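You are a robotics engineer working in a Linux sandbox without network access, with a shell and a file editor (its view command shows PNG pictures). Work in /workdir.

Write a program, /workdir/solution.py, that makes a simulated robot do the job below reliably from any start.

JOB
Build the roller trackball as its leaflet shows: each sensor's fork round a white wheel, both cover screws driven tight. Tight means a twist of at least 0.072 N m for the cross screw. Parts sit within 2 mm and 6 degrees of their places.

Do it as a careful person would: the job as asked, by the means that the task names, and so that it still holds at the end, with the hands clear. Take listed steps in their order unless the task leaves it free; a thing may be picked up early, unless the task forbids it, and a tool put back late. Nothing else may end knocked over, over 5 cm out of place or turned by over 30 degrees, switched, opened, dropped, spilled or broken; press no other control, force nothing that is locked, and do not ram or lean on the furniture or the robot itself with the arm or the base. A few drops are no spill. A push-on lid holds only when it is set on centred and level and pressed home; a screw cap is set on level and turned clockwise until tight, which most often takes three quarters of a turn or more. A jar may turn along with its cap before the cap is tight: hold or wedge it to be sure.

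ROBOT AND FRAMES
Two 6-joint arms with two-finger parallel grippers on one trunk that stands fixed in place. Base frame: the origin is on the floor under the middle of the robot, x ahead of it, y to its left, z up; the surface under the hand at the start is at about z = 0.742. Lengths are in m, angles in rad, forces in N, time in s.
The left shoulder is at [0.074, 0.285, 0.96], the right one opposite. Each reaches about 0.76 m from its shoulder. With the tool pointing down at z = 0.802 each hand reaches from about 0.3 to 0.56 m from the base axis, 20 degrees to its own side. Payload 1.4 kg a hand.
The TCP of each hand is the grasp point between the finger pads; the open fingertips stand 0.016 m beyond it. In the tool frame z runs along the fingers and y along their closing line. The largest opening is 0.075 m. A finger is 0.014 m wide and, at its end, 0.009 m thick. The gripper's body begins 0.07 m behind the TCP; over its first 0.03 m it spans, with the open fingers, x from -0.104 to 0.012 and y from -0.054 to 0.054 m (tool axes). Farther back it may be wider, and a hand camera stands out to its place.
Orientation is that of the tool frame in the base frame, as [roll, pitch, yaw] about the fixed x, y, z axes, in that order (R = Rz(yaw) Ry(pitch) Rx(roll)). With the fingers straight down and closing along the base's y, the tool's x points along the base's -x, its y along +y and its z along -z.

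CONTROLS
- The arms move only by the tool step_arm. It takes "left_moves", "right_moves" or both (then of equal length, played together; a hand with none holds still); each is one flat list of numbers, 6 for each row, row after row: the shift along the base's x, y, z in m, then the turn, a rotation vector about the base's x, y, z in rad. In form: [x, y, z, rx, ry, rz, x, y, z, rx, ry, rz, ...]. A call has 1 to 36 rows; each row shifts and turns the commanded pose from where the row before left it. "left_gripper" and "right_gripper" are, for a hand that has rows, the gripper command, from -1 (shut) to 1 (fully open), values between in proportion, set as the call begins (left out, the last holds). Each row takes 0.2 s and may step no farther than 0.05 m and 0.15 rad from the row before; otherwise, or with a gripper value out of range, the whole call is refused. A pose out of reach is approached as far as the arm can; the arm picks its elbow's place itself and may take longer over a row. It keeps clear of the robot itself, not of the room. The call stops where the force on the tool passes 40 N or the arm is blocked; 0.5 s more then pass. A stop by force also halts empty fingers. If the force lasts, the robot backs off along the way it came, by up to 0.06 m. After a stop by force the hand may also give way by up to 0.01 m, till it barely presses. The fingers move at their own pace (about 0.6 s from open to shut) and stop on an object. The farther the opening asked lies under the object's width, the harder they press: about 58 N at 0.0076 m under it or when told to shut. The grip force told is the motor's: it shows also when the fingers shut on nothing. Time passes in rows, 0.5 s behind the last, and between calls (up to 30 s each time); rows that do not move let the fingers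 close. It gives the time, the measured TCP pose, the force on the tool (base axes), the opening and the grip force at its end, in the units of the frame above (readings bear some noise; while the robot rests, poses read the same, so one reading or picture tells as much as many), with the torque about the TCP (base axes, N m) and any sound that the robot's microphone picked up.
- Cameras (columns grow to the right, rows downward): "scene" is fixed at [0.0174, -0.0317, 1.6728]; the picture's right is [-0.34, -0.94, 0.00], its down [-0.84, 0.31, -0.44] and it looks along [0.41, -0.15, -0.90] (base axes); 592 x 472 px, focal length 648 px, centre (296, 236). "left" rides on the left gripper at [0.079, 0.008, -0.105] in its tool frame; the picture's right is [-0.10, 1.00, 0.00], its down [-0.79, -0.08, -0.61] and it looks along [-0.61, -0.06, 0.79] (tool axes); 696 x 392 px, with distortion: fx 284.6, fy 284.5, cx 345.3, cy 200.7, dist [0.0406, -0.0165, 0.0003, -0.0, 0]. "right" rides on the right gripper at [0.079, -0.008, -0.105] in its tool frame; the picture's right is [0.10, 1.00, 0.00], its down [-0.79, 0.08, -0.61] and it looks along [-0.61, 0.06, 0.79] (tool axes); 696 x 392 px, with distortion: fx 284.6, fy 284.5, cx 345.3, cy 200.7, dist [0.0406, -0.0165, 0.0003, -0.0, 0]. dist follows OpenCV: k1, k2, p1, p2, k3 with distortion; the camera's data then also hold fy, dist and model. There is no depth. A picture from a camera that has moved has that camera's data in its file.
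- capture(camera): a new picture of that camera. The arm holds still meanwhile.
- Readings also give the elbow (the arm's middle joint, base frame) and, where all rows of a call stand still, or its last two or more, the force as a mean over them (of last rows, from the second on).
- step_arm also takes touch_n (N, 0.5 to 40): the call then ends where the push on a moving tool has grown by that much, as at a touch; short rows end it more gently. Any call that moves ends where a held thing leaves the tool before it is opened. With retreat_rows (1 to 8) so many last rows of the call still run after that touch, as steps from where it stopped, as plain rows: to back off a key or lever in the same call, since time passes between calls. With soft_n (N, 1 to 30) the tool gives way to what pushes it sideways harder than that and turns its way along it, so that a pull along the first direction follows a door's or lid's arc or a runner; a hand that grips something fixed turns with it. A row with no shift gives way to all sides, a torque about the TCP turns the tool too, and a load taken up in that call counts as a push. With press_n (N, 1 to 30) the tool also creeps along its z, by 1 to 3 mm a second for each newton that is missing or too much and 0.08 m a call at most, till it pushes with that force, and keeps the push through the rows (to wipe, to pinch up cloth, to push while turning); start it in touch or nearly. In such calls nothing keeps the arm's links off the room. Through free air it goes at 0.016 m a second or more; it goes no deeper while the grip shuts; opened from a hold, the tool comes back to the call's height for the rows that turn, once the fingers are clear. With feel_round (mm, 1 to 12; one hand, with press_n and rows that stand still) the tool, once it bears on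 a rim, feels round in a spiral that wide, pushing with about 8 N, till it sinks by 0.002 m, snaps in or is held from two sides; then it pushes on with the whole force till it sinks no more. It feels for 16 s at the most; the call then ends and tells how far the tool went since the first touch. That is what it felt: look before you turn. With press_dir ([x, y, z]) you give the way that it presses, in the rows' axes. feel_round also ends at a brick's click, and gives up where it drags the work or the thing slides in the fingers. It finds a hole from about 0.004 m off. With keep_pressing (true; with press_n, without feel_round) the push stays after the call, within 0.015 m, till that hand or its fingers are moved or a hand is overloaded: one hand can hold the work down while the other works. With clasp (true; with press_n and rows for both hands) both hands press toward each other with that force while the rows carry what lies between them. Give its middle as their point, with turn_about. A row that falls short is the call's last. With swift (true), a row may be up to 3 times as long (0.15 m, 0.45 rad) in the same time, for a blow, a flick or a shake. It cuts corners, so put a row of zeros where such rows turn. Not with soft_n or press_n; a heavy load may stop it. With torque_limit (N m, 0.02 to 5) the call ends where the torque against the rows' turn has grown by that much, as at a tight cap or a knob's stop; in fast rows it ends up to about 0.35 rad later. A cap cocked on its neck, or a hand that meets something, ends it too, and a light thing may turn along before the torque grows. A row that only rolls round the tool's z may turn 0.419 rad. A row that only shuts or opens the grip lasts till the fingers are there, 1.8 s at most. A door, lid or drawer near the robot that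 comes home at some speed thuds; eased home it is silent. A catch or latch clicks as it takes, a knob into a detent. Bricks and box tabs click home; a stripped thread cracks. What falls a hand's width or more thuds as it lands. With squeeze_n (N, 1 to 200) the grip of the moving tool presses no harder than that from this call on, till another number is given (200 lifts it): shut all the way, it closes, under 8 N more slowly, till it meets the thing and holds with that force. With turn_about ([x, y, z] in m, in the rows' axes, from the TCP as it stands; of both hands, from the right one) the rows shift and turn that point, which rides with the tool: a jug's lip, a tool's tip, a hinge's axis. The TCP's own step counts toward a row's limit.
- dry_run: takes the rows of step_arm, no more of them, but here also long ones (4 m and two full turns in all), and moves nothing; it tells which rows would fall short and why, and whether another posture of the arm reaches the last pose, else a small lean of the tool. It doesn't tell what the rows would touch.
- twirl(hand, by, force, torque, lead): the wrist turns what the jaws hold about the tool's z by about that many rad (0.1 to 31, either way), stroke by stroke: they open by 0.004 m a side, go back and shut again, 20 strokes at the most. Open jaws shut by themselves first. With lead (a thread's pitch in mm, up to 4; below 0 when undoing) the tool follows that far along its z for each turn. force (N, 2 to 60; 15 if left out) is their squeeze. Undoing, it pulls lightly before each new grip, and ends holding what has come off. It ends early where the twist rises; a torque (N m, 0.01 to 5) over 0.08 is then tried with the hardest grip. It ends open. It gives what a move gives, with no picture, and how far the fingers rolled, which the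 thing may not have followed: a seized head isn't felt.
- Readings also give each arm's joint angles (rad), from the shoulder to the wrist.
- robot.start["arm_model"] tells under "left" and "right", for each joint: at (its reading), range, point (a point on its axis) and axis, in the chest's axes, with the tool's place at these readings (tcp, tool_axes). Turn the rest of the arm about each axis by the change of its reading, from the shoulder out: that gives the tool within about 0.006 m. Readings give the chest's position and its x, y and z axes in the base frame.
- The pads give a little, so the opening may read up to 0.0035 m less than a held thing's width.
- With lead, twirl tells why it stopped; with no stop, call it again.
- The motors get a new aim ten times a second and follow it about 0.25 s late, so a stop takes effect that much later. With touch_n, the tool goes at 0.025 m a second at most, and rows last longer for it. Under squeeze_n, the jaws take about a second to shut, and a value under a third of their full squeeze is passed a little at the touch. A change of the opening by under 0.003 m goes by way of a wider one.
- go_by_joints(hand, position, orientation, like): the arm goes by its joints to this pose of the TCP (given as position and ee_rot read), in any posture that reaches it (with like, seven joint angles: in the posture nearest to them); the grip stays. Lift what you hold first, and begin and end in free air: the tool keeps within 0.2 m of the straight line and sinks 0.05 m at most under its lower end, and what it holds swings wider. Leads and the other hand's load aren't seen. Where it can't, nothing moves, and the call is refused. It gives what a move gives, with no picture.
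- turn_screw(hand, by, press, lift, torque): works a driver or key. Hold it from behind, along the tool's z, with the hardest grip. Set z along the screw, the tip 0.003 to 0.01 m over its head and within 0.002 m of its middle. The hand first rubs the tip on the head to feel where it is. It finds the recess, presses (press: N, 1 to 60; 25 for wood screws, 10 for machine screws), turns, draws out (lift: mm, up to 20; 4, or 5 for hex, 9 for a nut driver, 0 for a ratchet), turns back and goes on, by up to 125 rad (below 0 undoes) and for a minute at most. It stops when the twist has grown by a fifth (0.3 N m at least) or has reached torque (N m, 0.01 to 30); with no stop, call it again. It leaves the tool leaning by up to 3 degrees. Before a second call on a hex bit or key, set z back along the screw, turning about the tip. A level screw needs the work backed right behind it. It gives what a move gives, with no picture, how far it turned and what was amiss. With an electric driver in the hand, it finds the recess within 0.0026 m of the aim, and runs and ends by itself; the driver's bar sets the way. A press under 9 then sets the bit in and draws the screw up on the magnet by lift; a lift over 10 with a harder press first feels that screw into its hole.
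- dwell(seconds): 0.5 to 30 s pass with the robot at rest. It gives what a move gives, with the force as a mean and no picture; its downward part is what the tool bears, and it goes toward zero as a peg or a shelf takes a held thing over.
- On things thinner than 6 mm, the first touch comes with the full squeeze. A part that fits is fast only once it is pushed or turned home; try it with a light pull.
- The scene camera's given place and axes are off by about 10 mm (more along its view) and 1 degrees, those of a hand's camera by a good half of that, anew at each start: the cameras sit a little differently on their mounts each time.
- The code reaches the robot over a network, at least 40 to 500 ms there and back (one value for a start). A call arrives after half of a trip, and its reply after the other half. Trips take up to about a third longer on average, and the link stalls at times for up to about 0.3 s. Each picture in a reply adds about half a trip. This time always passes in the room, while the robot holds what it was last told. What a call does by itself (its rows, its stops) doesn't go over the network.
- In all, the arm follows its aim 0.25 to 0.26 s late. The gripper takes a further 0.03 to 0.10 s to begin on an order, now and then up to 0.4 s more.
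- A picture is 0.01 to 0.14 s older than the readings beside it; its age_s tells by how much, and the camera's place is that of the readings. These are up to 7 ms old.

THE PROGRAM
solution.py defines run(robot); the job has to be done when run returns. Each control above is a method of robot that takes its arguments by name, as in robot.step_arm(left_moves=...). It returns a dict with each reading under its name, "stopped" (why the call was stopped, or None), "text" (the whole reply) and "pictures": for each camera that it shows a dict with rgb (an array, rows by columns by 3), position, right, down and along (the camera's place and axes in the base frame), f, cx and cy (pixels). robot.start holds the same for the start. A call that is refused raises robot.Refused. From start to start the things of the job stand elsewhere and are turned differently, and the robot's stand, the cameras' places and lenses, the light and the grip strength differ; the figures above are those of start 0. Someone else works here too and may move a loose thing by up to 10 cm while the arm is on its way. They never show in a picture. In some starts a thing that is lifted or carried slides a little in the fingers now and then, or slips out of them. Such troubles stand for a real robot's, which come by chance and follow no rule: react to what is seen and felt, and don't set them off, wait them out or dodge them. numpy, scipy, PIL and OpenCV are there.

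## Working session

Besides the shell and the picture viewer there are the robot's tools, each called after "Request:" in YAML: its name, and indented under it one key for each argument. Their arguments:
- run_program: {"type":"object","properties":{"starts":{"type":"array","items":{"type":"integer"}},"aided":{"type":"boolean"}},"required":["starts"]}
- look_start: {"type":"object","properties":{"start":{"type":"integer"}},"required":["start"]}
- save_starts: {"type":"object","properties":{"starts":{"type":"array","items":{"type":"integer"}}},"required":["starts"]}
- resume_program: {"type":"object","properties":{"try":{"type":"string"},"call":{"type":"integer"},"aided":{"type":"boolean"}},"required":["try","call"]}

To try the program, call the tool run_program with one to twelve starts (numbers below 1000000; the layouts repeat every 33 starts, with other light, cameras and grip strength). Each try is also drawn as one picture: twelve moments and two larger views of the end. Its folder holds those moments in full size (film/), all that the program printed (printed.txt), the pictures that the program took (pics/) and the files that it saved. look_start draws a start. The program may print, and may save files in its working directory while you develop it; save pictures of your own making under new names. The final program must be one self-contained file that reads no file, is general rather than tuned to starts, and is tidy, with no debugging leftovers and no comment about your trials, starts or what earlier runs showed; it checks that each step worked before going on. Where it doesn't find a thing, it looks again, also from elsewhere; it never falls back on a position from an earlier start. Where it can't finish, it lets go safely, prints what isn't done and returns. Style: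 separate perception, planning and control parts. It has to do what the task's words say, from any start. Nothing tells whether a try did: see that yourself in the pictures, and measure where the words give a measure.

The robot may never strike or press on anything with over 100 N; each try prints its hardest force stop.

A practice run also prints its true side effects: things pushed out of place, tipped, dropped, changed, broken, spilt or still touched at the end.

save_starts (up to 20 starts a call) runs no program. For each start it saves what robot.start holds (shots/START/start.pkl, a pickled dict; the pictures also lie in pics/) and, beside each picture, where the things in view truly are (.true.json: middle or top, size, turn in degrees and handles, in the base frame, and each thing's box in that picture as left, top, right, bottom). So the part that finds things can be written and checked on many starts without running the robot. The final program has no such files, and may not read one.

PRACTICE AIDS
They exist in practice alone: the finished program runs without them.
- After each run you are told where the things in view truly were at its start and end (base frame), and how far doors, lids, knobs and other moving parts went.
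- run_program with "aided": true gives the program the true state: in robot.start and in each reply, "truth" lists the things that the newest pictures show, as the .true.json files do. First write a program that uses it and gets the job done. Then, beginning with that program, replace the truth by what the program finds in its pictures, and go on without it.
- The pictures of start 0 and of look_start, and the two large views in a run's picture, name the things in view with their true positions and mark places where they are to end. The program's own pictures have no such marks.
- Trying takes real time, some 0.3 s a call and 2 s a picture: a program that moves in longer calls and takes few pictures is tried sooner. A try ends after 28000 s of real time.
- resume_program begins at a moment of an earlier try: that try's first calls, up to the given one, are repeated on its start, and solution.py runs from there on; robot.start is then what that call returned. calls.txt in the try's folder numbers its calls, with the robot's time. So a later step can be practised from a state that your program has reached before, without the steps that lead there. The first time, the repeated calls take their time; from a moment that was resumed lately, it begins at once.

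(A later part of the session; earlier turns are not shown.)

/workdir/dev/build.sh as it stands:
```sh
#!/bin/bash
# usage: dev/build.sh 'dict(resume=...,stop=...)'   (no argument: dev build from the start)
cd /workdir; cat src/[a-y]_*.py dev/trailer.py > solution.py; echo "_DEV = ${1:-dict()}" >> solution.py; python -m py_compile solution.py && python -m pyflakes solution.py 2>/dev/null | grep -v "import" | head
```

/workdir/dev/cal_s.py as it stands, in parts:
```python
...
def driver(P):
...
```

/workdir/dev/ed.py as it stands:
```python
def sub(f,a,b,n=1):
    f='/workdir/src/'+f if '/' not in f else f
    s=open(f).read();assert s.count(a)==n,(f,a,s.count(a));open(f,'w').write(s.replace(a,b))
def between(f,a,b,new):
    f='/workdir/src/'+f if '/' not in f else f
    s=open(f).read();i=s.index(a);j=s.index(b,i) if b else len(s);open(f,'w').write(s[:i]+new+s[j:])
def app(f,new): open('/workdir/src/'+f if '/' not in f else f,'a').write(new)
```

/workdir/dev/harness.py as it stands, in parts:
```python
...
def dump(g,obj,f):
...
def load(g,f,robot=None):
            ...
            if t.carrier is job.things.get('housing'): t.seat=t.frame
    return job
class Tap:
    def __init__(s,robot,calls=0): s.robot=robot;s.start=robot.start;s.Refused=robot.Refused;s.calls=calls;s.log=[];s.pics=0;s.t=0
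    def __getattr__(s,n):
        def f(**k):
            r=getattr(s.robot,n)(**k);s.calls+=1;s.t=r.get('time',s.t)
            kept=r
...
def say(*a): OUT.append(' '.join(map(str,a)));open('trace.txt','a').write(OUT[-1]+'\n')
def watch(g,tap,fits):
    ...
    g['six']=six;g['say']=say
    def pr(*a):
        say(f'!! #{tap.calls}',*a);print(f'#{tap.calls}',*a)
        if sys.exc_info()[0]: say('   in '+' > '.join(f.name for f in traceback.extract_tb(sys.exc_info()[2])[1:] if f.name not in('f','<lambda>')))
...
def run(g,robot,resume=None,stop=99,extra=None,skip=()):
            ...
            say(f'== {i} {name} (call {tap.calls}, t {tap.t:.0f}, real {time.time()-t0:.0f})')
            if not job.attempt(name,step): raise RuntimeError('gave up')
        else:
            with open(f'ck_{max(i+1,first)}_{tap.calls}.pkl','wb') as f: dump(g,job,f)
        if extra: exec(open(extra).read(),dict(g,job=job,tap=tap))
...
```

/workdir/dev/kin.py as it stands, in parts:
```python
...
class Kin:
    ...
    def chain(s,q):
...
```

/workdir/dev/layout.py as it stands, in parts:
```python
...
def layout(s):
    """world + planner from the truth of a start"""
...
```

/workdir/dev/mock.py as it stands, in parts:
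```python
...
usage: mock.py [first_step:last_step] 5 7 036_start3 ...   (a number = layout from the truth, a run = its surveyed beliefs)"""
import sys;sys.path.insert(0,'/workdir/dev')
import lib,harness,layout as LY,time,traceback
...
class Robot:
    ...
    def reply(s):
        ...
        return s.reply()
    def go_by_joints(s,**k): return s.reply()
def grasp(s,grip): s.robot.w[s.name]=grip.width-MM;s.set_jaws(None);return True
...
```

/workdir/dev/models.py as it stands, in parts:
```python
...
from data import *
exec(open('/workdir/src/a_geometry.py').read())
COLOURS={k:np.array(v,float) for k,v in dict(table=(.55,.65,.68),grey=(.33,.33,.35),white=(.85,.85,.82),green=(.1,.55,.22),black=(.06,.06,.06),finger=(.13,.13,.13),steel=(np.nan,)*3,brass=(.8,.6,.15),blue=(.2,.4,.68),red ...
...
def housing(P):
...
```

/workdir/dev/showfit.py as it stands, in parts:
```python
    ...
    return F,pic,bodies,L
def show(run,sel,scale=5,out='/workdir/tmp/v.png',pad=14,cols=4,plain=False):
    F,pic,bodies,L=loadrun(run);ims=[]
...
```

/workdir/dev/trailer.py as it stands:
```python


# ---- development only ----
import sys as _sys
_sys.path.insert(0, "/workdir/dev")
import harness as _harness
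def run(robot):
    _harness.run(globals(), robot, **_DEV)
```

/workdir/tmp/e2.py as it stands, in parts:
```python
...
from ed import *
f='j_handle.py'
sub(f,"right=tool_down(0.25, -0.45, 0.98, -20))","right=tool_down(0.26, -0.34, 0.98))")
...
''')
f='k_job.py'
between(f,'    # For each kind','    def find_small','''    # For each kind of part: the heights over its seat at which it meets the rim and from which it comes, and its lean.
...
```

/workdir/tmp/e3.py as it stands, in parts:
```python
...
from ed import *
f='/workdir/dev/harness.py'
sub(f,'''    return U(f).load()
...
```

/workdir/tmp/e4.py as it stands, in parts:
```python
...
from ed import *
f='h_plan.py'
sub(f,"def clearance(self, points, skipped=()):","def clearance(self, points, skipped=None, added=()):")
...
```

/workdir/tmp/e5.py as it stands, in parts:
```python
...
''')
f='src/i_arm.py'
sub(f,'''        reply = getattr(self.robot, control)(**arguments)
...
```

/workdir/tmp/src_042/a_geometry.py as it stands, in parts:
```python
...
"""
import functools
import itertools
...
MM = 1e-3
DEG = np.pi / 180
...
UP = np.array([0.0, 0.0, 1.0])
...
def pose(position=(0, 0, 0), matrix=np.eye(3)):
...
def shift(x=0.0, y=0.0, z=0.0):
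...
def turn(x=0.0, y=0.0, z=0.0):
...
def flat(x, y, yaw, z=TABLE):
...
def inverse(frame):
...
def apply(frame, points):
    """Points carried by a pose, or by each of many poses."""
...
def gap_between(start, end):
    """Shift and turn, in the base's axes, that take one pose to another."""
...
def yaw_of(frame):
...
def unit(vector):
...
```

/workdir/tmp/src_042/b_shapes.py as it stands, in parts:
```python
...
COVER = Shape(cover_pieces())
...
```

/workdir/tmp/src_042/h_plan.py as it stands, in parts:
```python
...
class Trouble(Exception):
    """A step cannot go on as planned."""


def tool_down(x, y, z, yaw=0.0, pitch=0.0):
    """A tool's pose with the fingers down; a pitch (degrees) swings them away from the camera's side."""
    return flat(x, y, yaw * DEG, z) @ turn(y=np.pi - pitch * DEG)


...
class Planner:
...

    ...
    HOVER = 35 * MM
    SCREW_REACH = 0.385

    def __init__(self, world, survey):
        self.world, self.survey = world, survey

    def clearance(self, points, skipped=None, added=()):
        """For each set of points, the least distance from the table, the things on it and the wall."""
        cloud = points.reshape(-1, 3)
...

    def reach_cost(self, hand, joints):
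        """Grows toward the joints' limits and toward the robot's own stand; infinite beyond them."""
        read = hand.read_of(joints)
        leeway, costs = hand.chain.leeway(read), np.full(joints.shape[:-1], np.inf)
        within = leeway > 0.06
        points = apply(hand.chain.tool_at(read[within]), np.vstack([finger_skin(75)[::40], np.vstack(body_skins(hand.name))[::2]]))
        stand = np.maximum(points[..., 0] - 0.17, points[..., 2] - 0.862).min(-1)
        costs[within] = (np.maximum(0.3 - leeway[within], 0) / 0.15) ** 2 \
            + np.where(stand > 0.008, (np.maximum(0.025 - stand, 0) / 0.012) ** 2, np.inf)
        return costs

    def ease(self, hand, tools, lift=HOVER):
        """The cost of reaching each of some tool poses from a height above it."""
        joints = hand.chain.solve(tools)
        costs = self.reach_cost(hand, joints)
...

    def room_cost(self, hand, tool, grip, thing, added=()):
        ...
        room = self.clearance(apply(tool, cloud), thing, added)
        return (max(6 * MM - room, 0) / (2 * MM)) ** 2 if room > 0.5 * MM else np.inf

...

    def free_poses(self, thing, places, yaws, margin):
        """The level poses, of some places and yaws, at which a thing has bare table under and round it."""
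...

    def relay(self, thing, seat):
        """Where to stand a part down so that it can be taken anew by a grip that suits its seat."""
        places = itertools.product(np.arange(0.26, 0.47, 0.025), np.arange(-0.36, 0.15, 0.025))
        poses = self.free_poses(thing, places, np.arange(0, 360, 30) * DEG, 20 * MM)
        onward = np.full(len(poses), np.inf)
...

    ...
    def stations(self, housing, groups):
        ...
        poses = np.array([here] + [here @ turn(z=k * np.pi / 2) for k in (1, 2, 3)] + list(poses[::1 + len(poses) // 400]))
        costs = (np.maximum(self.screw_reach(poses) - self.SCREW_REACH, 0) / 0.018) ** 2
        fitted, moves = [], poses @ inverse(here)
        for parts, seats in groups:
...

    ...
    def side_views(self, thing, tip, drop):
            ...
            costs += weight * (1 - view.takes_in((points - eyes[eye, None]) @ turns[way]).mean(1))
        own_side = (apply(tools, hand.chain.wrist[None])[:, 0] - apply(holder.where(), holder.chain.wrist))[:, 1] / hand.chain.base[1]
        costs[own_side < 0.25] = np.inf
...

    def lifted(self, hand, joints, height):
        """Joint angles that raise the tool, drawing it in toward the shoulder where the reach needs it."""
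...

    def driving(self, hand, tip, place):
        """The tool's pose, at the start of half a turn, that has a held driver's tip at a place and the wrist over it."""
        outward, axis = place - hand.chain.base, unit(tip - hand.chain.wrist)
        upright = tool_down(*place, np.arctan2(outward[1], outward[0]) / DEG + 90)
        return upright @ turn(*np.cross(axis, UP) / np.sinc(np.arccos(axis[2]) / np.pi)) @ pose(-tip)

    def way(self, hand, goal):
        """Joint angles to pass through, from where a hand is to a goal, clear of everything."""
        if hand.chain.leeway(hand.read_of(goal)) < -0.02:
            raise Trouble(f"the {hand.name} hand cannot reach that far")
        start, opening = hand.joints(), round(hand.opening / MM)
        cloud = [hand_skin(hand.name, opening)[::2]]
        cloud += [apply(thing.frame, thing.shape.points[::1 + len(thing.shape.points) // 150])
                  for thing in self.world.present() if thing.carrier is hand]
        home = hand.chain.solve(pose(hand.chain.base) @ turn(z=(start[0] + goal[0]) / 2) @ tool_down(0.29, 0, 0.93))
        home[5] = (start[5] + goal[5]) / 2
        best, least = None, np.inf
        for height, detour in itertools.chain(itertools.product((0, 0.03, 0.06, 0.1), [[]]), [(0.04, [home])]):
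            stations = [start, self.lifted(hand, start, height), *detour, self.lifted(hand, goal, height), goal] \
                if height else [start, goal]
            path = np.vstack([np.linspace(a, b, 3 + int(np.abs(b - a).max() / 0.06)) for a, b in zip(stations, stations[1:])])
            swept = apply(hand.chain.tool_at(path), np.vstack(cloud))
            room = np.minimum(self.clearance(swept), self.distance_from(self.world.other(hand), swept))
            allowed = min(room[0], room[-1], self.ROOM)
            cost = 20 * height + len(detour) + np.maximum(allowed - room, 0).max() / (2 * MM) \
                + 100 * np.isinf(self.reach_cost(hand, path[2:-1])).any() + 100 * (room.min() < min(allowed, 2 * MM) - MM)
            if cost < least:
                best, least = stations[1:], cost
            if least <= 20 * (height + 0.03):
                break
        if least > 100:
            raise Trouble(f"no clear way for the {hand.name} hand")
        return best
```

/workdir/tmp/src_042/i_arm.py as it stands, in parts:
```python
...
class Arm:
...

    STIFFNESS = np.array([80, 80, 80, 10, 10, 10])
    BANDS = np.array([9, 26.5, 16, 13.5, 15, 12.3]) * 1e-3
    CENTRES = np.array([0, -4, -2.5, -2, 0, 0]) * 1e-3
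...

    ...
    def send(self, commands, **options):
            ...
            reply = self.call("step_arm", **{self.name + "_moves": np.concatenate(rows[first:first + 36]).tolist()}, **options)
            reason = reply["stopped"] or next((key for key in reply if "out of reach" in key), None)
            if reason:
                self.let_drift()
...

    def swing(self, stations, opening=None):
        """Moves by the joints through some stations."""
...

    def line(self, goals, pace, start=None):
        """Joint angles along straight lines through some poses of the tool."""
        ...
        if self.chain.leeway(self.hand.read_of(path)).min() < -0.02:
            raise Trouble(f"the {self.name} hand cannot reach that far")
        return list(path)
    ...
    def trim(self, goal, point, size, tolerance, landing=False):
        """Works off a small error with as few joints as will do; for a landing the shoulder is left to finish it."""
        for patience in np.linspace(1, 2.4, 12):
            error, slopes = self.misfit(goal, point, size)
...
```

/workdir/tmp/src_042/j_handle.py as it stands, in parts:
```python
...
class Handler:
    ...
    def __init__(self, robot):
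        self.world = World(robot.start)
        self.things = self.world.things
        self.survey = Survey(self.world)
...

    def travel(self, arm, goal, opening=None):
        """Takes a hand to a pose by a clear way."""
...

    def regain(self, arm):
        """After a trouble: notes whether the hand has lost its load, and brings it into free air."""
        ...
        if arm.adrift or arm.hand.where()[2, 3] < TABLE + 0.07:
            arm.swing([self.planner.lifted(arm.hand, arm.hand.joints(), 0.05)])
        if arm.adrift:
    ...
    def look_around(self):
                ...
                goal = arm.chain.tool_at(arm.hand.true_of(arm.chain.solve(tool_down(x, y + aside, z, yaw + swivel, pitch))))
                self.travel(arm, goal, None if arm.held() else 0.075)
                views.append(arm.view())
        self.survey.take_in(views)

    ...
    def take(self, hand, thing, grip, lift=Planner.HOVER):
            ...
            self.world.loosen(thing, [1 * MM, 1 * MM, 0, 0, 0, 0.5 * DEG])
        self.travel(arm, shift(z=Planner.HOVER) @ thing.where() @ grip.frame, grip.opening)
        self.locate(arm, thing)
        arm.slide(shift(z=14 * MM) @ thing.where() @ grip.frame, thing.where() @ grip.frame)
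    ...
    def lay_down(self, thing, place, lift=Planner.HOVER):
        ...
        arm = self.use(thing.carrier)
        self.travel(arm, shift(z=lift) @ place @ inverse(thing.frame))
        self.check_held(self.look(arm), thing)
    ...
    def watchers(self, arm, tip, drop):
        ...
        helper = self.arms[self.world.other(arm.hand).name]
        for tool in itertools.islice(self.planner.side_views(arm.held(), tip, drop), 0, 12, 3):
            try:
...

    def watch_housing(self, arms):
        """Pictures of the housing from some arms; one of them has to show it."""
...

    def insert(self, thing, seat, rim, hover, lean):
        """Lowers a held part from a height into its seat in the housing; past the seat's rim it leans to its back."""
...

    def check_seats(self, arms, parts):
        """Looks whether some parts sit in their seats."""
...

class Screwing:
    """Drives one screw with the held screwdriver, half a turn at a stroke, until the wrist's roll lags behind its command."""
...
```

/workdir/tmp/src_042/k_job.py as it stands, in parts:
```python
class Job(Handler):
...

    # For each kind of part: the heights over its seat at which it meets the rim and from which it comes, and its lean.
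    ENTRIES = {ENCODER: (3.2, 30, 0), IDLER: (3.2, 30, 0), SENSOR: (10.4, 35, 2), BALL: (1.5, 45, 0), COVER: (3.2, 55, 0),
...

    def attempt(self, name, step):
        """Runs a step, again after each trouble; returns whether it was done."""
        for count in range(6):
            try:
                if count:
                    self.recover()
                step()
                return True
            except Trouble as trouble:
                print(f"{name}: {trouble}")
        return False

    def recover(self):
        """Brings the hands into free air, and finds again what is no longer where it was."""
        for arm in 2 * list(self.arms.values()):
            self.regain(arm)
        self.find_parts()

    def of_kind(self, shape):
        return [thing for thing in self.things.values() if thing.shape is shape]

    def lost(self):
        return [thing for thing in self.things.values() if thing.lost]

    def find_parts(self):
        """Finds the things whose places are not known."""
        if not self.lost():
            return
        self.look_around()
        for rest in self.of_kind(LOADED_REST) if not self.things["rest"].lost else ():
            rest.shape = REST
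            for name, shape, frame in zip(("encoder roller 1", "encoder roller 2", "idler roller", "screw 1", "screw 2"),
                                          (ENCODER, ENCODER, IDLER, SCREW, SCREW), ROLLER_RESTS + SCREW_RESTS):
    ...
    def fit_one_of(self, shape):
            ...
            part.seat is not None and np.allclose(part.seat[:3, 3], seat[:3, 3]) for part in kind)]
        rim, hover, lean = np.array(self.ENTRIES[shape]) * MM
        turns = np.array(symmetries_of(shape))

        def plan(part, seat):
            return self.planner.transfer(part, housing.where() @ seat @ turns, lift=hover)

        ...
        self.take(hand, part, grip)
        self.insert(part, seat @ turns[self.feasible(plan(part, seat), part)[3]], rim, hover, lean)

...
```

```bash
cd /workdir; cat > tmp/e1.py <<'E'
import sys;sys.path.insert(0,'/workdir/dev')
from ed import *
# ---------------- planner
sub('h_plan.py','''    """A step cannot go on as planned."""

''','''    """A step cannot go on as planned."""


class Barred(Trouble):
    """A move has been given up before it began."""

''')
sub('h_plan.py','''        self.world, self.survey = world, survey

''','''        self.world, self.survey = world, survey
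        self.barred = []

''')
between('h_plan.py','    def reach_cost','    def ease','''    def reach_cost(self, hand, joints):
        """Grows toward the joints' limits, the robot's own stand and postures found barred; infinite beyond reach."""
        read = hand.read_of(joints)
        leeway, costs = hand.chain.leeway(read), np.full(joints.shape[:-1], np.inf)
        within = leeway > 0.06
        points = apply(hand.chain.tool_at(read[within]), np.vstack([finger_skin(75)[::40], np.vstack(body_skins(hand.name))[::2]]))
        stand = np.maximum(points[..., 0] - 0.162, points[..., 2] - 0.858).min(-1)
        costs[within] = (np.maximum(0.3 - leeway[within], 0) / 0.15) ** 2 \\
            + np.where(stand > 0.006, (np.maximum(0.033 - stand, 0) / 0.014) ** 2, np.inf)
        for posture in [posture for owner, posture in self.barred if owner is hand]:
            costs += 8 * np.exp(-(np.abs(joints - posture).max(-1) / 0.25) ** 2)
        return costs

''')
sub('h_plan.py','''if room > 0.5 * MM else np.inf''','''if room > (-3 if thing.carrier is hand else 0.5) * MM else np.inf''')
sub('h_plan.py','''        costs = (np.maximum(self.screw_reach(poses) - self.SCREW_REACH, 0) / 0.018) ** 2
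''','''        costs = (np.maximum(self.screw_reach(poses) - self.SCREW_REACH, 0) / 0.016) ** 2 + (np.maximum(0.31 - poses[:, 0, 3], 0) / 0.022) ** 2
''')
between('h_plan.py','        own_side = ','    def lifted','''        wrists = apply(tools, hand.chain.wrist[None])[:, 0]
        apart = wrists - apply(holder.where(), holder.chain.wrist)
        costs += (np.maximum(0.22 - np.linalg.norm(apart[:, :2], axis=1), 0) / 0.02) ** 2
        costs[apart[:, 1] / hand.chain.base[1] < 0.25] = np.inf
        for index in np.argsort(costs)[:min(1500, np.sum(costs < 35))]:
            cloud = apply(tools[index], hand_skin(hand.name, 75))
            if costs[index] < np.inf and self.clearance(cloud) > 0.9 * self.ROOM \\
                    and self.distance_from(holder, np.vstack([cloud, cloud + drop * UP])) > 0.9 * self.ROOM:
                costs[np.linalg.norm(wrists - wrists[index], axis=1) < 0.03] = np.inf
                yield tools[index]

''')
between('h_plan.py','    def driving',None,'''    def driving(self, hand, tip, place):
        """The tool's pose, at the start of half a turn, that has a held driver's tip at a place and the wrist over it."""
        outward, axis = unit((place - hand.chain.base) * [1, 1, 0]), unit(tip - hand.chain.wrist)
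        upright = tool_down(0, 0, 0, np.arctan2(outward[1], outward[0]) / DEG + 90) @ shift(z=0)
        upright = pose(np.zeros(3), upright[:3, :3]) @ turn(*np.cross(axis, UP) / np.sinc(np.arccos(axis[2]) / np.pi))
        tools = np.array([pose(place) @ turn(*np.cross(outward, UP) * lean * DEG) @ upright @ pose(-tip) for lean in np.arange(0, 4, 0.5)])
        leeway = hand.chain.leeway(hand.read_of(hand.chain.solve(shift(z=place[2] * 0) @ tools)))
        return tools[np.minimum(leeway, 0.09).argmax()]

    def ways(self, hand, goal):
        """Lists of joint angles to pass through, the best first, from where a hand is to a goal and clear of everything."""
        if hand.chain.leeway(hand.read_of(goal)) < -0.02:
            return []
        start, opening = hand.joints(), round(hand.opening / MM)
        cloud = [hand_skin(hand.name, opening)[::2]]
        cloud += [apply(thing.frame, thing.shape.points[::1 + len(thing.shape.points) // 150])
                  for thing in self.world.present() if thing.carrier is hand]
        home = hand.chain.solve(pose(hand.chain.base) @ turn(z=(start[0] + goal[0]) / 2) @ tool_down(0.29, 0, 0.93))
        home[5] = (start[5] + goal[5]) / 2
        found = []
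        for height, detour in itertools.chain(itertools.product((0, 0.03, 0.06, 0.1), [[]]), [(0.04, [home])]):
            stations = [start, self.lifted(hand, start, height), *detour, self.lifted(hand, goal, height), goal] \\
                if height else [start, goal]
            path = np.vstack([np.linspace(a, b, 3 + int(np.abs(b - a).max() / 0.06)) for a, b in zip(stations, stations[1:])])
            swept = apply(hand.chain.tool_at(path), np.vstack(cloud))
            room = np.minimum(self.clearance(swept), self.distance_from(self.world.other(hand), swept))
            allowed = min(room[0], room[-1], self.ROOM)
            if room.min() > min(allowed, 2 * MM) - MM:
                found.append((20 * height + len(detour) + np.maximum(allowed - room, 0).max() / (2 * MM)
                              + 3 * np.isinf(self.reach_cost(hand, path[2:-1])).any(), stations[1:]))
        return [stations for _, stations in sorted(found, key=lambda way: way[0])]


''')
sub('h_plan.py','''        upright = tool_down(0, 0, 0, np.arctan2(outward[1], outward[0]) / DEG + 90) @ shift(z=0)
        upright = pose(np.zeros(3), upright[:3, :3]) @ turn(*np.cross(axis, UP) / np.sinc(np.arccos(axis[2]) / np.pi))
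''','''        upright = tool_down(0, 0, 0, np.arctan2(outward[1], outward[0]) / DEG + 90) \\
            @ turn(*np.cross(axis, UP) / np.sinc(np.arccos(axis[2]) / np.pi))
''')
sub('h_plan.py','shift(z=place[2] * 0) @ tools','tools')
# ---------------- arm
sub('i_arm.py','np.array([9, 26.5, 16, 13.5, 15, 12.3])','np.array([9.5, 26.5, 16.5, 15.5, 14, 13.8])')
sub('i_arm.py','''            reason = reply["stopped"] or next((key for key in reply if "out of reach" in key), None)
''','''            reason = reply["stopped"] or next((f"{key}: {reply[key]}" for key in reply if "out of reach" in key), None)
''')
between('i_arm.py','    def swing','    def line','''    def course(self, stations):
        """A path by the joints through some stations."""
        stations = np.array([self.hand.joints(), *stations])
        places = self.chain.tool_at(stations)[:, :3, 3]
        rows = np.maximum(np.linalg.norm(np.diff(places, axis=0), axis=1) / 0.026,
                          np.abs(np.diff(stations, axis=0)).max(1) / 0.085) + 0.1
        marks = np.r_[0, np.cumsum(rows)]
        shares = eased(int(marks[-1]) + 3) * marks[-1]
        return list(np.array([np.interp(shares, marks, column) for column in stations.T]).T)

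    def outline(self, path, count):
        """A few long rows that stand for a path in a dry run."""
        commands = np.clip(self.lead(path)[0], *self.chain.limits.T)
        tools = [self.command, *self.chain.tool_at(commands[np.unique(np.linspace(0, len(path) - 1, count).astype(int))])]
        return [gap_between(start, end) for start, end in zip(tools, tools[1:])]

''')
sub('i_arm.py','''            raise Trouble(f"the {self.name} hand cannot reach that far")''','''            raise Barred(f"the {self.name} hand cannot reach that far")''')
sub('i_arm.py','np.linspace(1, 2.4, 12)','np.linspace(1, 2.4, 10)')
# ---------------- handler
sub('j_handle.py','''        self.world = World(robot.start)
''','''        self.robot, self.world = robot, World(robot.start)
''')
between('j_handle.py','    def travel','    def regain','''    def allowed(self, *moves):
        """Whether the robot, which keeps clear of itself, would let some arms follow their paths one after the other."""
        rows = [(arm, row) for arm, path in moves for row in arm.outline(path, 24 // len(moves))]
        plan = {arm.name + "_moves": np.concatenate([row * (mover is arm) for mover, row in rows]).tolist() for arm, _ in moves}
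        return "fall short" not in self.robot.dry_run(**plan)["text"]

    def travel(self, arm, goal, opening=None, drop=0.0):
        """Takes a hand to a pose by a clear way, provided that it could drop by some height from there."""
        joints = arm.chain.solve(goal)
        descent = list(arm.chain.solve(np.array([shift(z=-share * drop) @ goal for share in (0.5, 1)]))) if drop else []
        for stations in self.planner.ways(arm.hand, joints):
            path = arm.course(stations)
            if self.allowed((arm, path + descent)):
                return arm.follow(path, opening=opening)
        self.planner.barred.append((arm.hand, joints))
        raise Barred(f"no clear way for the {arm.name} hand")

''')
sub('j_handle.py','arm.swing([self.planner.lifted(arm.hand, arm.hand.joints(), 0.05)])','arm.follow(arm.course([self.planner.lifted(arm.hand, arm.hand.joints(), 0.05)]))')
sub('j_handle.py','''                self.travel(arm, goal, None if arm.held() else 0.075)
                views.append(arm.view())
''','''                with contextlib.suppress(Barred):
                    self.travel(arm, goal, None if arm.held() else 0.075)
                    views.append(arm.view())
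''')
sub('a_geometry.py','import functools','import contextlib\nimport functools')
sub('j_handle.py','''@ thing.where() @ grip.frame, grip.opening)
        self.locate(arm, thing)''','''@ thing.where() @ grip.frame, grip.opening, Planner.HOVER + 3 * MM)
        self.locate(arm, thing)''')
sub('j_handle.py','''self.travel(arm, shift(z=lift) @ place @ inverse(thing.frame))''','''self.travel(arm, shift(z=lift) @ place @ inverse(thing.frame), drop=lift + 3 * MM)''')
between('j_handle.py','        for tool in itertools.islice(self.planner.side_views','    def watch_housing','''        descent = arm.line([shift(z=-drop - 0.01) @ arm.hand.where()], 0.02)
        for tool in itertools.islice(self.planner.side_views(arm.held(), tip, drop), 8):
            for stations in self.planner.ways(helper.hand, helper.chain.solve(tool))[:2]:
                path = helper.course(stations)
                if self.allowed((helper, path), (arm, descent)):
                    helper.follow(path, opening=0.075)
                    return [arm, helper]
        return [arm]

''')
between('j_handle.py','    def insert','    def check_seats','')
between('j_handle.py','class Screwing',None,'''class Fitting:
    """Lowers a held part into its seat in the housing."""

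    # For each kind of part: the heights over its seat at which it meets the rim and from which it comes.
    ENTRIES = {ENCODER: (3.2, 30), IDLER: (3.2, 30), SENSOR: (10.4, 35), BALL: (1.5, 45), COVER: (3.2, 55), SCREW: (10.8, 40)}

    def __init__(self, handler, part, seat):
        self.handler, self.part, self.seat, self.housing = handler, part, seat, handler.things["housing"]
        self.arm = handler.use(part.carrier)
        self.rim, self.hover = np.array(self.ENTRIES[part.shape]) * MM

    def goal(self, height, aside=(0, 0, 0)):
        """The tool's pose with the part at a height over its seat, and aside of it in the seat's axes."""
        return shift(z=height) @ self.housing.where() @ self.seat @ pose(aside) @ inverse(self.part.frame)

    def tip(self):
        return apply(self.part.frame, [0, 0, self.part.shape.corners[:, 2].min()])

    def height(self):
        return (inverse(self.housing.where() @ self.seat) @ self.part.where())[2, 3]

    def run(self):
        handler, arm, part = self.handler, self.arm, self.part
        handler.travel(arm, self.goal(self.hover), drop=self.hover + 8 * MM)
        arms = handler.watchers(arm, self.tip(), self.hover)
        for attempt in range(7):
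            if self.enter(arms, spiral(attempt, 0.55 * MM)) and self.push_home():
                handler.release(arm, part, self.housing)
                part.frame = part.seat = self.seat
                return handler.check_seats(arms, [part])
            arm.rise(self.hover - self.height())
        raise Trouble(f"the {part.name} does not go into its seat")

    def enter(self, arms, aside):
        """Brings the part down past the rim of its seat; returns whether it went in."""
        arm, rim, depth = self.arm, self.rim, min(self.rim + 0.5 * MM, 4.5 * MM)
        size = np.ptp(self.part.shape.corners, axis=0)[:2].max() / 2
        aside = aside + [0, -0.4 * MM * (self.part.shape is SENSOR), 0]
        self.handler.align(arms, fresh=True)
        arm.slide(self.goal(rim + 8 * MM), arm.poised(self.goal(rim, aside), 3.5 * MM))
        self.handler.align(arms, fresh=False)
        arm.trim(self.goal(rim, aside), self.tip(), size, 0.35 * MM, landing=True)
        arm.land(self.goal(rim, aside), self.tip(), depth, push=1.0 if depth > rim else 0.0)
        self.handler.world.loosen(self.housing, [0.7 * MM, 0.7 * MM, 0, 0, 0, 0.5 * DEG])
        return self.height() < max(rim - 0.45 * depth, 2.3 * MM)

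    def push_home(self):
        """Presses the part down; a sensor leans on the back of its socket, to get past the low wall at the front."""
        arm = self.arm
        for lean in (2.5 * MM, 3.5 * MM, 4.5 * MM) if self.part.shape is SENSOR else (0,):
            if lean:
                arm.slide(self.goal(6.5 * MM + lean / 3, (0, lean, 0)), pace=2 * MM)
            back = lean / 2 * (self.housing.where() @ self.seat)[:3, 1]
            arm.slide(pose(back - (self.height() + 1 * MM) * UP) @ arm.hand.where(), pace=2 * MM, push=4.0)
            if self.height() < max(0.25 * self.rim, 2 * MM):
                return True
        return False


class Screwing:
    """Drives one screw with the held screwdriver, half a turn at a stroke, until the wrist's roll lags behind its command."""

    RECESS, PITCH, PRESS = 2.8 * MM, 0.8 * MM, 7.0
    FREE_LAG, TIGHT_LAG = 0.024, 0.02
    SEATED = 48.1 * MM

    def __init__(self, handler, screw):
        self.handler, self.screw, self.driver = handler, screw, handler.things["screwdriver"]
        self.arm = handler.use(self.driver.carrier)
        self.misses, self.engaged, self.lags, self.stalls = 0, True, [], 0

    def tip(self):
        return apply(self.driver.frame, DRIVER_TIP)

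    def offset(self):
        """Where the tip is, from the bottom of the screw's recess."""
        return apply(self.driver.where(), DRIVER_TIP) - self.screw.where()[:3, 3] + self.RECESS * UP

    def goal(self, height):
        """The tool's pose at the start of a stroke, with the tip at a height over the screw's head."""
        place = self.screw.where()[:3, 3] + spiral(self.misses, 0.9 * MM) + height * UP
        return self.handler.planner.driving(self.arm.hand, self.tip(), place)

    def run(self):
        for _ in range(6):
            self.aim()
            tight = self.drive()
            self.arm.rise(0.02)
            if tight:
                return
        raise Trouble(f"the {self.screw.name} does not come tight")

    def aim(self):
        """Brings the tip over the screw's head, with both hand cameras."""
        arm, handler, self.misses = self.arm, self.handler, 0
        handler.travel(arm, self.goal(0.02), drop=0.035)
        arms = handler.watchers(arm, self.tip(), 0.02)
        handler.align(arms, fresh=True)
        arm.slide(arm.poised(self.goal(0), 4 * MM))
        handler.align(arms, fresh=False)
        handler.use(arm.hand)

    def drive(self):
        """Makes strokes for as long as the aim holds; returns whether the screw came tight."""
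        for _ in range(24):
            self.arm.trim(self.goal(-0.5 * MM), self.tip(), 0.02, 0.6 * MM, landing=True)
            if self.stroke():
                return True
            self.go_back()
            held = self.driver.frame
            self.handler.check_held(self.arm.view(), self.driver)
            if self.misses > 4 or np.linalg.norm(self.tip() - apply(held, DRIVER_TIP)) > 1 * MM:
                break
        return False

    def stroke(self):
        """Sets the bit in and turns it; returns whether the screw came tight."""
        arm, screw = self.arm, self.screw
        arm.send(arm.lead(arm.dip(self.goal(-self.RECESS - 0.5 * MM), self.tip()))[0])
        commands = arm.half_turn(self.tip(), self.PRESS, self.PITCH)
        arm.send(commands[:3])
        start, done, lag = self.offset(), 3, 0.0
        usual = max(np.median(self.lags[:24] or 0), self.FREE_LAG)

        def on_head():
            offset = self.offset()
            return offset[2] > -2.2 * MM and np.linalg.norm(start[:2]) < 3.5 * MM and np.linalg.norm((offset - start)[:2]) < 8 * MM

        while done < len(commands) and lag < usual + self.TIGHT_LAG and on_head():
            rows = commands[done:done + (4 if lag < usual + self.TIGHT_LAG / 3 else 1)]
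            arm.send([*rows, rows[-1]])
            done, lag = done + len(rows), rows[-1][5] - arm.hand.read[5]
            self.lags += [lag] * (len(rows) > 1 and screw.frame[2, 3] > self.SEATED + 2 * MM)
        depth, self.engaged = self.offset()[2], on_head() and self.offset()[2] < 1.2 * MM
        if on_head():
            sunk = (depth - self.RECESS * (not self.engaged) - self.PITCH / 2) / 2
            screw.frame = shift(z=max(sunk, self.SEATED - 1.5 * MM - screw.frame[2, 3])) @ screw.frame
        self.misses += not self.engaged
        self.stalls = self.stalls + 1 if self.engaged and lag >= usual + self.TIGHT_LAG else 0
        arm.follow([arm.hand.joints()])
        return self.stalls > 2 * (screw.frame[2, 3] > self.SEATED + 2 * MM)

    def go_back(self):
        """Draws the bit out and turns it back."""
        arm = self.arm
        if self.engaged:
            arm.follow(arm.dip(self.goal(4 * MM), self.tip()))
        else:
            arm.rise(self.RECESS + 6 * MM - self.offset()[2])
        angle = arm.chain.solve(self.goal(0))[5] - arm.hand.joints()[5]
        path = list(arm.orbit(self.tip(), np.linspace(0, angle, int(abs(angle) / 0.14) + 2)))
        if not self.engaged:
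            path += arm.line([arm.poised(self.goal(0), 4 * MM)], 6 * MM, arm.chain.tool_at(path[-1]))
        arm.follow(path)


''')
# ---------------- job
between('k_job.py','    # For each kind of part: the heights','    SEATS = ','')
sub('k_job.py','''        rim, hover, lean = np.array(self.ENTRIES[shape]) * MM
''','')
sub('k_job.py','lift=hover)','lift=Fitting.ENTRIES[shape][1] * MM)')
sub('k_job.py','''self.insert(part, seat @ turns[self.feasible(plan(part, seat), part)[3]], rim, hover, lean)''','''Fitting(self, part, seat @ turns[self.feasible(plan(part, seat), part)[3]]).run()''')
between('k_job.py','    def attempt','    def of_kind','''    def attempt(self, name, step):
        """Runs a step, again after each trouble; returns whether it was done."""
        self.planner.barred.clear()
        for count in range(10):
            try:
                if count:
                    self.recover(count > 2)
                step()
                return True
            except Trouble as trouble:
                print(f"{name}: {trouble}")
        return False

    def recover(self, apart):
        """Brings the hands into free air, or well apart, and finds again what is no longer where it was."""
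        for arm in 2 * list(self.arms.values()):
            self.regain(arm)
        for arm in 2 * list(self.arms.values()) * apart:
            with contextlib.suppress(Barred):
                self.park(arm)
        self.find_parts()

    def give_up(self):
        """Sets down what the hands hold, and takes them clear."""
        for arm, _ in itertools.product(self.arms.values(), range(3)):
            with contextlib.suppress(Trouble):
                self.regain(arm)
                if arm.held():
                    self.put_away(arm.held())
                self.park(arm)

''')
app('k_job.py','''    def put_away(self, thing):
        """Sets a held thing down on bare table, the way up that it hangs."""
        lying = pose(np.zeros(3), thing.where()[:3, :3])
        lying = shift(z=-apply(lying, thing.shape.corners)[:, 2].min()) @ lying
        poses = self.planner.free_poses(thing, Planner.PLACES, np.arange(0, 360, 30) * DEG, 15 * MM, lying)
        index = self.feasible(self.planner.transfer(thing, poses), thing)[3]
        arm = self.use(thing.carrier)
        self.travel(arm, shift(z=Planner.HOVER) @ poses[index] @ inverse(thing.frame))
        arm.slide(poses[index] @ inverse(thing.frame), pace=3 * MM)
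        self.release(arm, thing, None)


def run(robot):
    job = Job(robot)
    steps = job.steps()
    for index, (name, step) in enumerate(steps):
        if not job.attempt(name, step):
            job.give_up()
            print("Not done: " + "; ".join(name for name, _ in steps[index:]) + ".")
            return
    print("The trackball is built.")
''')
s=open('/workdir/src/k_job.py').read().replace('\n\n\n    def put_away','\n\n    def put_away');open('/workdir/src/k_job.py','w').write(s)
between('h_plan.py','    def free_poses','    def relay','''    def free_poses(self, thing, places, yaws, margin, lying=np.eye(4)):
        """The poses, of some places and yaws, at which a thing that lies in some way has bare table under and round it."""
        free = self.survey.bare & (self.survey.heights == 0)
        for other in self.world.present():
            if other.carrier is None and other is not thing:
                free &= ~footprint(other)
        corners = apply(lying, thing.shape.corners)
        low, high = corners.min(0) - margin, corners.max(0) + margin
        base = np.array([(x, y, 0) for x in np.linspace(low[0], high[0], 17) for y in np.linspace(low[1], high[1], 17)])
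        poses = np.array([flat(*place, yaw) for place in places for yaw in yaws])
        return poses[free[CHART.cells(apply(poses, base))].all(1)] @ lying

''')
sub('h_plan.py','''        places = itertools.product(np.arange(0.26, 0.47, 0.025), np.arange(-0.36, 0.15, 0.025))
        poses = self.free_poses(thing, places,''','''        poses = self.free_poses(thing, self.PLACES,''')
sub('h_plan.py','''    SCREW_REACH = 0.385
''','''    SCREW_REACH = 0.385
    PLACES = list(itertools.product(np.arange(0.26, 0.47, 0.025), np.arange(-0.36, 0.15, 0.025)))
''')
sub('/workdir/dev/mock.py',"    def go_by_joints(s,**k)","    def dry_run(s,**k): s.calls+=1;return dict(text='every row is in reach')\n    def go_by_joints(s,**k)")
sub('/workdir/dev/harness.py',"if not job.attempt(name,step): raise RuntimeError('gave up')","""if not job.attempt(name,step):
                with open('stuck.pkl','wb') as f: dump(g,job,f)
                job.give_up();raise RuntimeError('gave up')""")
sub('/workdir/dev/harness.py',"    return job\n","    if hasattr(job,'survey'): job.robot=robot;job.planner.barred=getattr(job.planner,'barred',[])\n    return job\n")
E
python tmp/e1.py; grep -n "def flat" -A4 src/a_geometry.py; grep -n "def turn" -A4 src/a_geometry.py;  grep -n "def pose" -A6 src/a_geometry.py; dev/build.sh; (python dev/mock.py 11 4 > tmp/m1.out 2>&1 & python dev/mock.py 0 3 > tmp/m2.out 2>&1; wait; cat tmp/m1.out tmp/m2.out)
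```

```text
63:def flat(x, y, yaw, z=TABLE):
64-    return pose((x, y, z), rotation((0, 0, yaw)))
65-
66-
67-def inverse(frame):
41:def turn_of(matrix):
42-    """The rotation vector of a rotation matrix (or of a pose)."""
43-    sines = np.array([matrix[2, 1] - matrix[1, 2], matrix[0, 2] - matrix[2, 0], matrix[1, 0] - matrix[0, 1]]) / 2
44-    angle = np.arctan2(np.linalg.norm(sines), (np.trace(matrix[:3, :3]) - 1) / 2)
45-    return sines / np.sinc(angle / np.pi) if angle < 3 else Rotation.from_matrix(matrix[:3, :3]).as_rotvec()
--
59:def turn(x=0.0, y=0.0, z=0.0):
60-    return pose(matrix=rotation((x, y, z)))
61-
62-
63-def flat(x, y, yaw, z=TABLE):
48:def pose(position=(0, 0, 0), matrix=np.eye(3)):
49-    result = np.eye(4)
50-    result[:3, :3] = matrix
51-    result[:3, 3] = position
52-    return result
53-
54-
11 | (0.52,-0.33,103) calls 177 rows 1846 stand 38 cpu 48 | r:hou r:enc r:enc r:idl SOLO r:sen SOLO r:sen r:bal SOLO r:cov r:scr r:scr l:scr | drive the screws tight: no clear way for the right hand | GAVE UP
4 | (0.37,-0.09,4) calls 150 rows 1471 stand -9 cpu 43 | l:enc l:enc r:idl r:sen r:sen r:bal r:cov r:scr r:scr | Traceback (most recent call last):
  File "/workdir/dev/mock.py", line 50, in <module>
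    if lo<=i<=hi and not job.attempt(n,step): notes.append('GAVE UP');break
                         ~~~~~~~~~~~^^^^^^^^
  File "/workdir/src/k_job.py", line 35, in attempt
    step()
    ~~~~^^
  File "/workdir/src/k_job.py", line 164, in drive_screws
    driver = self.things["screwdriver"]
             ~~~~~~~~~~~^^^^^^^^^^^^^^^
KeyError: 'screwdriver'

0 | (0.33,-0.14,115) calls 222 rows 2346 stand 6 cpu 54 | r:hou r:enc r:enc r:idl r:sen r:sen r:bal r:cov r:scr r:scr l:scr
3 | (0.37,-0.26,75) calls 232 rows 2561 stand -14 cpu 67 | r:hou r:enc r:enc r:idl SOLO r:sen r:sen r:sen r:bal r:cov r:scr r:scr l:scr
```

```bash
cd /workdir; cat > tmp/t62.py <<'E'
import sys;sys.path.insert(0,'/workdir/dev')
import layout as LY
from lib import *
ims=[]
for s in map(int,sys.argv[1:]):
    W,S,P=LY.layout(s)
    im=np.where(S.bare[...,None],200,90)*np.ones(3);im[S.heights>0]=(60,60,160);im=cv2.resize(im.astype(np.uint8),None,fx=2,fy=2,interpolation=0)
    for t in W.things.values():
        if t.carrier is None:
            o=np.int32(CHART.cells(apply(t.where(),t.shape.corners)))[::-1].T.copy()*2
            cv2.polylines(im,[cv2.convexHull(o)],True,(0,120,0) if t.name!='housing' else (255,0,0),1)
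    b=CHART.cells((0.06,-0.3));cv2.circle(im,(int(b[1])*2,int(b[0])*2),int(0.385/0.0015),(0,0,255),1)
    im=im[::-1,::-1][100:,180:-20].copy();cv2.putText(im,str(s),(5,20),0,0.7,(0,255,255),2);ims.append(im)
cv2.imwrite('tmp/v.png',np.vstack([np.hstack(ims[i:i+2]) for i in range(0,len(ims),2)]))
E
python tmp/t62.py 11 16 19 29
```

```text
(no output)
```

View /workdir/tmp/v.png

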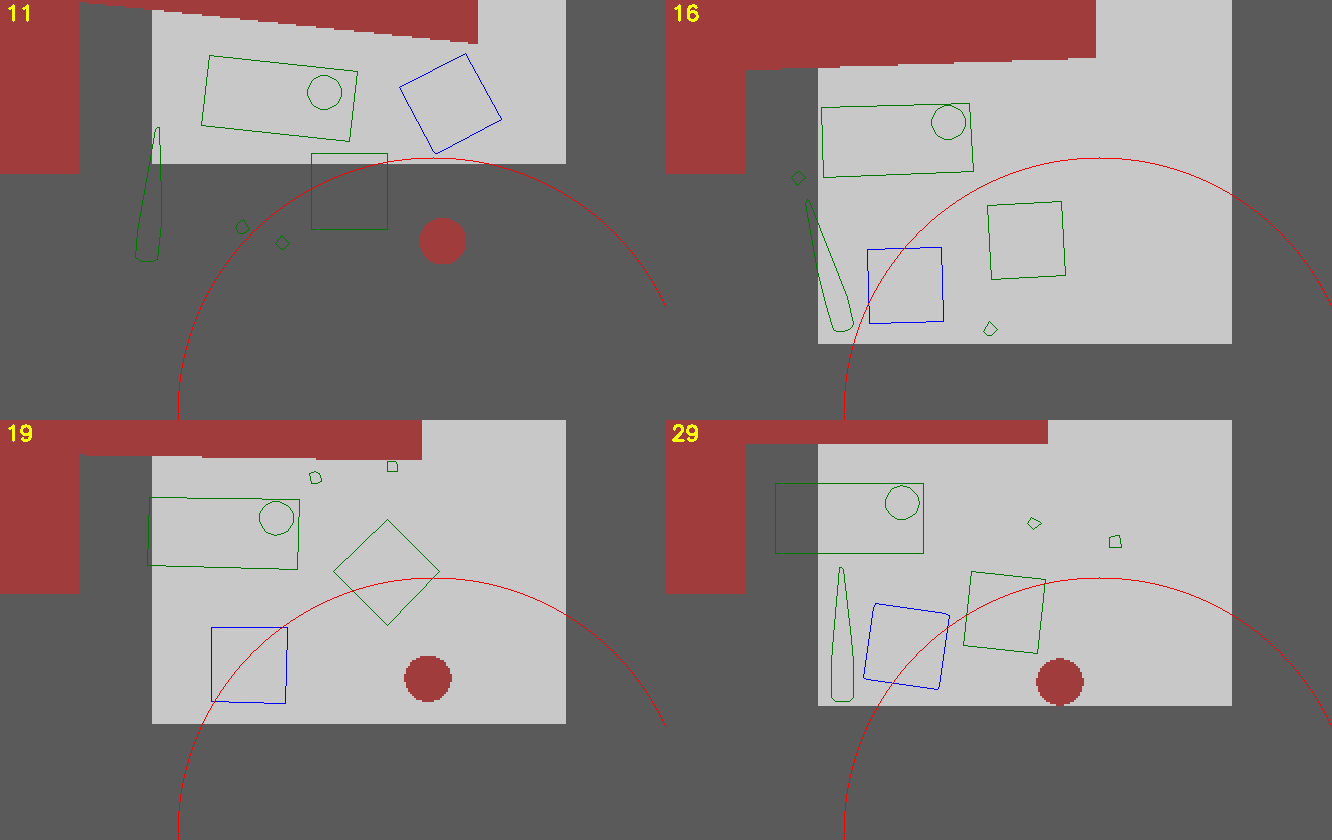

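```bash
cd /workdir; cat > tmp/t63.py <<'E'
import sys;sys.path.insert(0,'/workdir/dev')
import layout as LY
from lib import *
for s in range(33):
    W,S,P=LY.layout(s)
    d=W.things.get('screwdriver')
    if d is None: print(s,'none');continue
    h=W.hands['left'];G=grips_of(DRIVER);T=d.where()@np.array([g.frame for g in G])
    print(s,(d.where()[:2,3]*1e3).round(),round(yaw_of(d.where())/DEG),'ease',P.ease(h,T).round(1),'room',np.round([P.room_cost(h,t,g,d) for t,g in zip(T,G)],1),'meet',P.ease(h,Handler.MEETING@np.array([g.frame for g in G]),0).round(1))
E
python tmp/t63.py
```

```text
0 [285.  -5.] -8 ease [1.1 0.5 1.2 inf] room [4.7 0.2 0.  0. ] meet [3.2 2.6 2.1 1.5]
1 [244.  -8.] -19 ease [1.1 1.7 3.5 inf] room [4.7 0.2 0.  0. ] meet [3.2 2.6 2.1 1.5]
2 [407.  72.] 10 ease [inf 0.9 0.2 0.1] room [4.7 0.2 0.  0. ] meet [3.2 2.6 2.1 1.5]
3 [247. 123.] 9 ease [1.1 1.7 3.7 inf] room [4.7 0.2 0.  0. ] meet [3.2 2.6 2.1 1.5]
4 none
5 [330.  74.] -22 ease [1.6 0.4 0.2 0. ] room [4.7 0.2 0.  0. ] meet [3.2 2.6 2.1 1.5]
6 [331. 139.] 16 ease [0.9 0.5 0.2 0.1] room [4.7 0.2 0.  0. ] meet [3.2 2.6 2.1 1.5]
7 [329.  98.] 5 ease [0.9 0.5 0.2 0.1] room [4.7 0.2 0.  0. ] meet [3.2 2.6 2.1 1.5]
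8 [328.  18.] 5 ease [1.1 0.5 0.3 0.1] room [4.7 0.2 0.  0. ] meet [3.2 2.6 2.1 1.5]
9 [338.   6.] 16 ease [0.9 0.6 0.3 0.2] room [4.7 0.2 0.  0. ] meet [3.2 2.6 2.1 1.5]
10 [284.  43.] -8 ease [0.8 0.5 1.3 inf] room [4.7 0.2 0.  0. ] meet [3.2 2.6 2.1 1.5]
11 [389. 121.] -5 ease [2.8 0.5 0.2 0. ] room [4.7 0.2 0.  0. ] meet [3.2 2.6 2.1 1.5]
12 [287.  33.] 9 ease [0.9 0.5 1.3 inf] room [4.7 0.2 0.  0. ] meet [3.2 2.6 2.1 1.5]
13 none
14 [378.  27.] 1 ease [inf 1.2 0.2 0.1] room [4.7 0.2 0.  0. ] meet [3.2 2.6 2.1 1.5]
15 [337.  92.] -2 ease [0.9 0.5 0.2 0.1] room [4.7 1.3 0.  0. ] meet [3.2 2.6 2.1 1.5]
16 [283. 110.] 16 ease [0.9 0.7 2.2 inf] room [4.7 0.2 0.  0. ] meet [3.2 2.6 2.1 1.5]
17 [388.  39.] 0 ease [inf 1.5 0.2 0.1] room [inf 4.5 1.5 0. ] meet [3.2 2.6 2.1 1.5]
18 [362. 126.] -9 ease [1.3 0.4 0.2 0. ] room [4.7 0.2 0.  0. ] meet [3.2 2.6 2.1 1.5]
19 none
20 [339.  25.] 0 ease [1.8 0.5 0.2 0.1] room [4.7 0.2 0.  0. ] meet [3.2 2.6 2.1 1.5]
21 [296. 106.] -7 ease [0.8 0.5 0.2 1.5] room [4.7 0.2 0.  0. ] meet [3.2 2.6 2.1 1.5]
22 [241. 110.] -11 ease [1.1 1.8 inf inf] room [4.7 0.2 0.  0. ] meet [3.2 2.6 2.1 1.5]
23 [334. 103.] 5 ease [0.8 0.5 0.2 0.1] room [4.7 0.2 0.  0. ] meet [3.2 2.6 2.1 1.5]
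24 [245.  35.] -12 ease [1.1 1.7 3.5 inf] room [4.7 0.2 0.  0. ] meet [3.2 2.6 2.1 1.5]
25 [383.  42.] 1 ease [inf 1.  0.2 0.1] room [4.7 0.2 0.  0. ] meet [3.2 2.6 2.1 1.5]
26 [285. 136.] 1 ease [0.8 0.5 1.1 inf] room [4.7 0.2 0.  0. ] meet [3.2 2.6 2.1 1.5]
27 [388. 124.] -10 ease [3.1 0.5 0.2 0. ] room [4.7 0.2 0.  0. ] meet [3.2 2.6 2.1 1.5]
28 [285. 101.] -4 ease [0.8 0.5 1.1 inf] room [4.7 0.2 0.  0. ] meet [3.2 2.6 2.1 1.5]
29 [359.  86.] 1 ease [1.3 0.5 0.2 0.1] room [4.7 0.2 0.  0. ] meet [3.2 2.6 2.1 1.5]
30 [326. 114.] -25 ease [0.9 0.4 0.2 0. ] room [4.7 0.2 0.  0. ] meet [3.2 2.6 2.1 1.5]
31 [348.  98.] 3 ease [0.9 0.5 0.2 0.1] room [4.7 0.2 0.  0. ] meet [3.2 2.6 2.1 1.5]
32 [337.  70.] -2 ease [1.  0.5 0.2 0.1] room [4.7 2.8 2.2 0. ] meet [3.2 2.6 2.1 1.5]
```

```bash
cd /workdir; python - <<'E'
import sys;sys.path.insert(0,'/workdir/dev')
from ed import *
sub('/workdir/dev/harness.py',"            r=getattr(s.robot,n)(**k);s.calls+=1","            if time.time()-s.t0>s.limit: raise RuntimeError('dev time limit')\n            r=getattr(s.robot,n)(**k);s.calls+=1")
sub('/workdir/dev/harness.py',"s.pics=0;s.t=0","s.pics=0;s.t=0;s.t0=time.time();s.limit=3200")
sub('/workdir/dev/harness.py',"say(f'!! #{tap.calls}',*a);print(f'#{tap.calls}',*a)","say(f'!! #{tap.calls}',*a);shown.append(1);len(shown)<7 and print(f'#{tap.calls}',' '.join(map(str,a))[:130])")
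sub('/workdir/dev/harness.py',"    def pr(*a):","    shown=[]\n    def pr(*a):")
E
dev/build.sh
```

```text
(no output)
```

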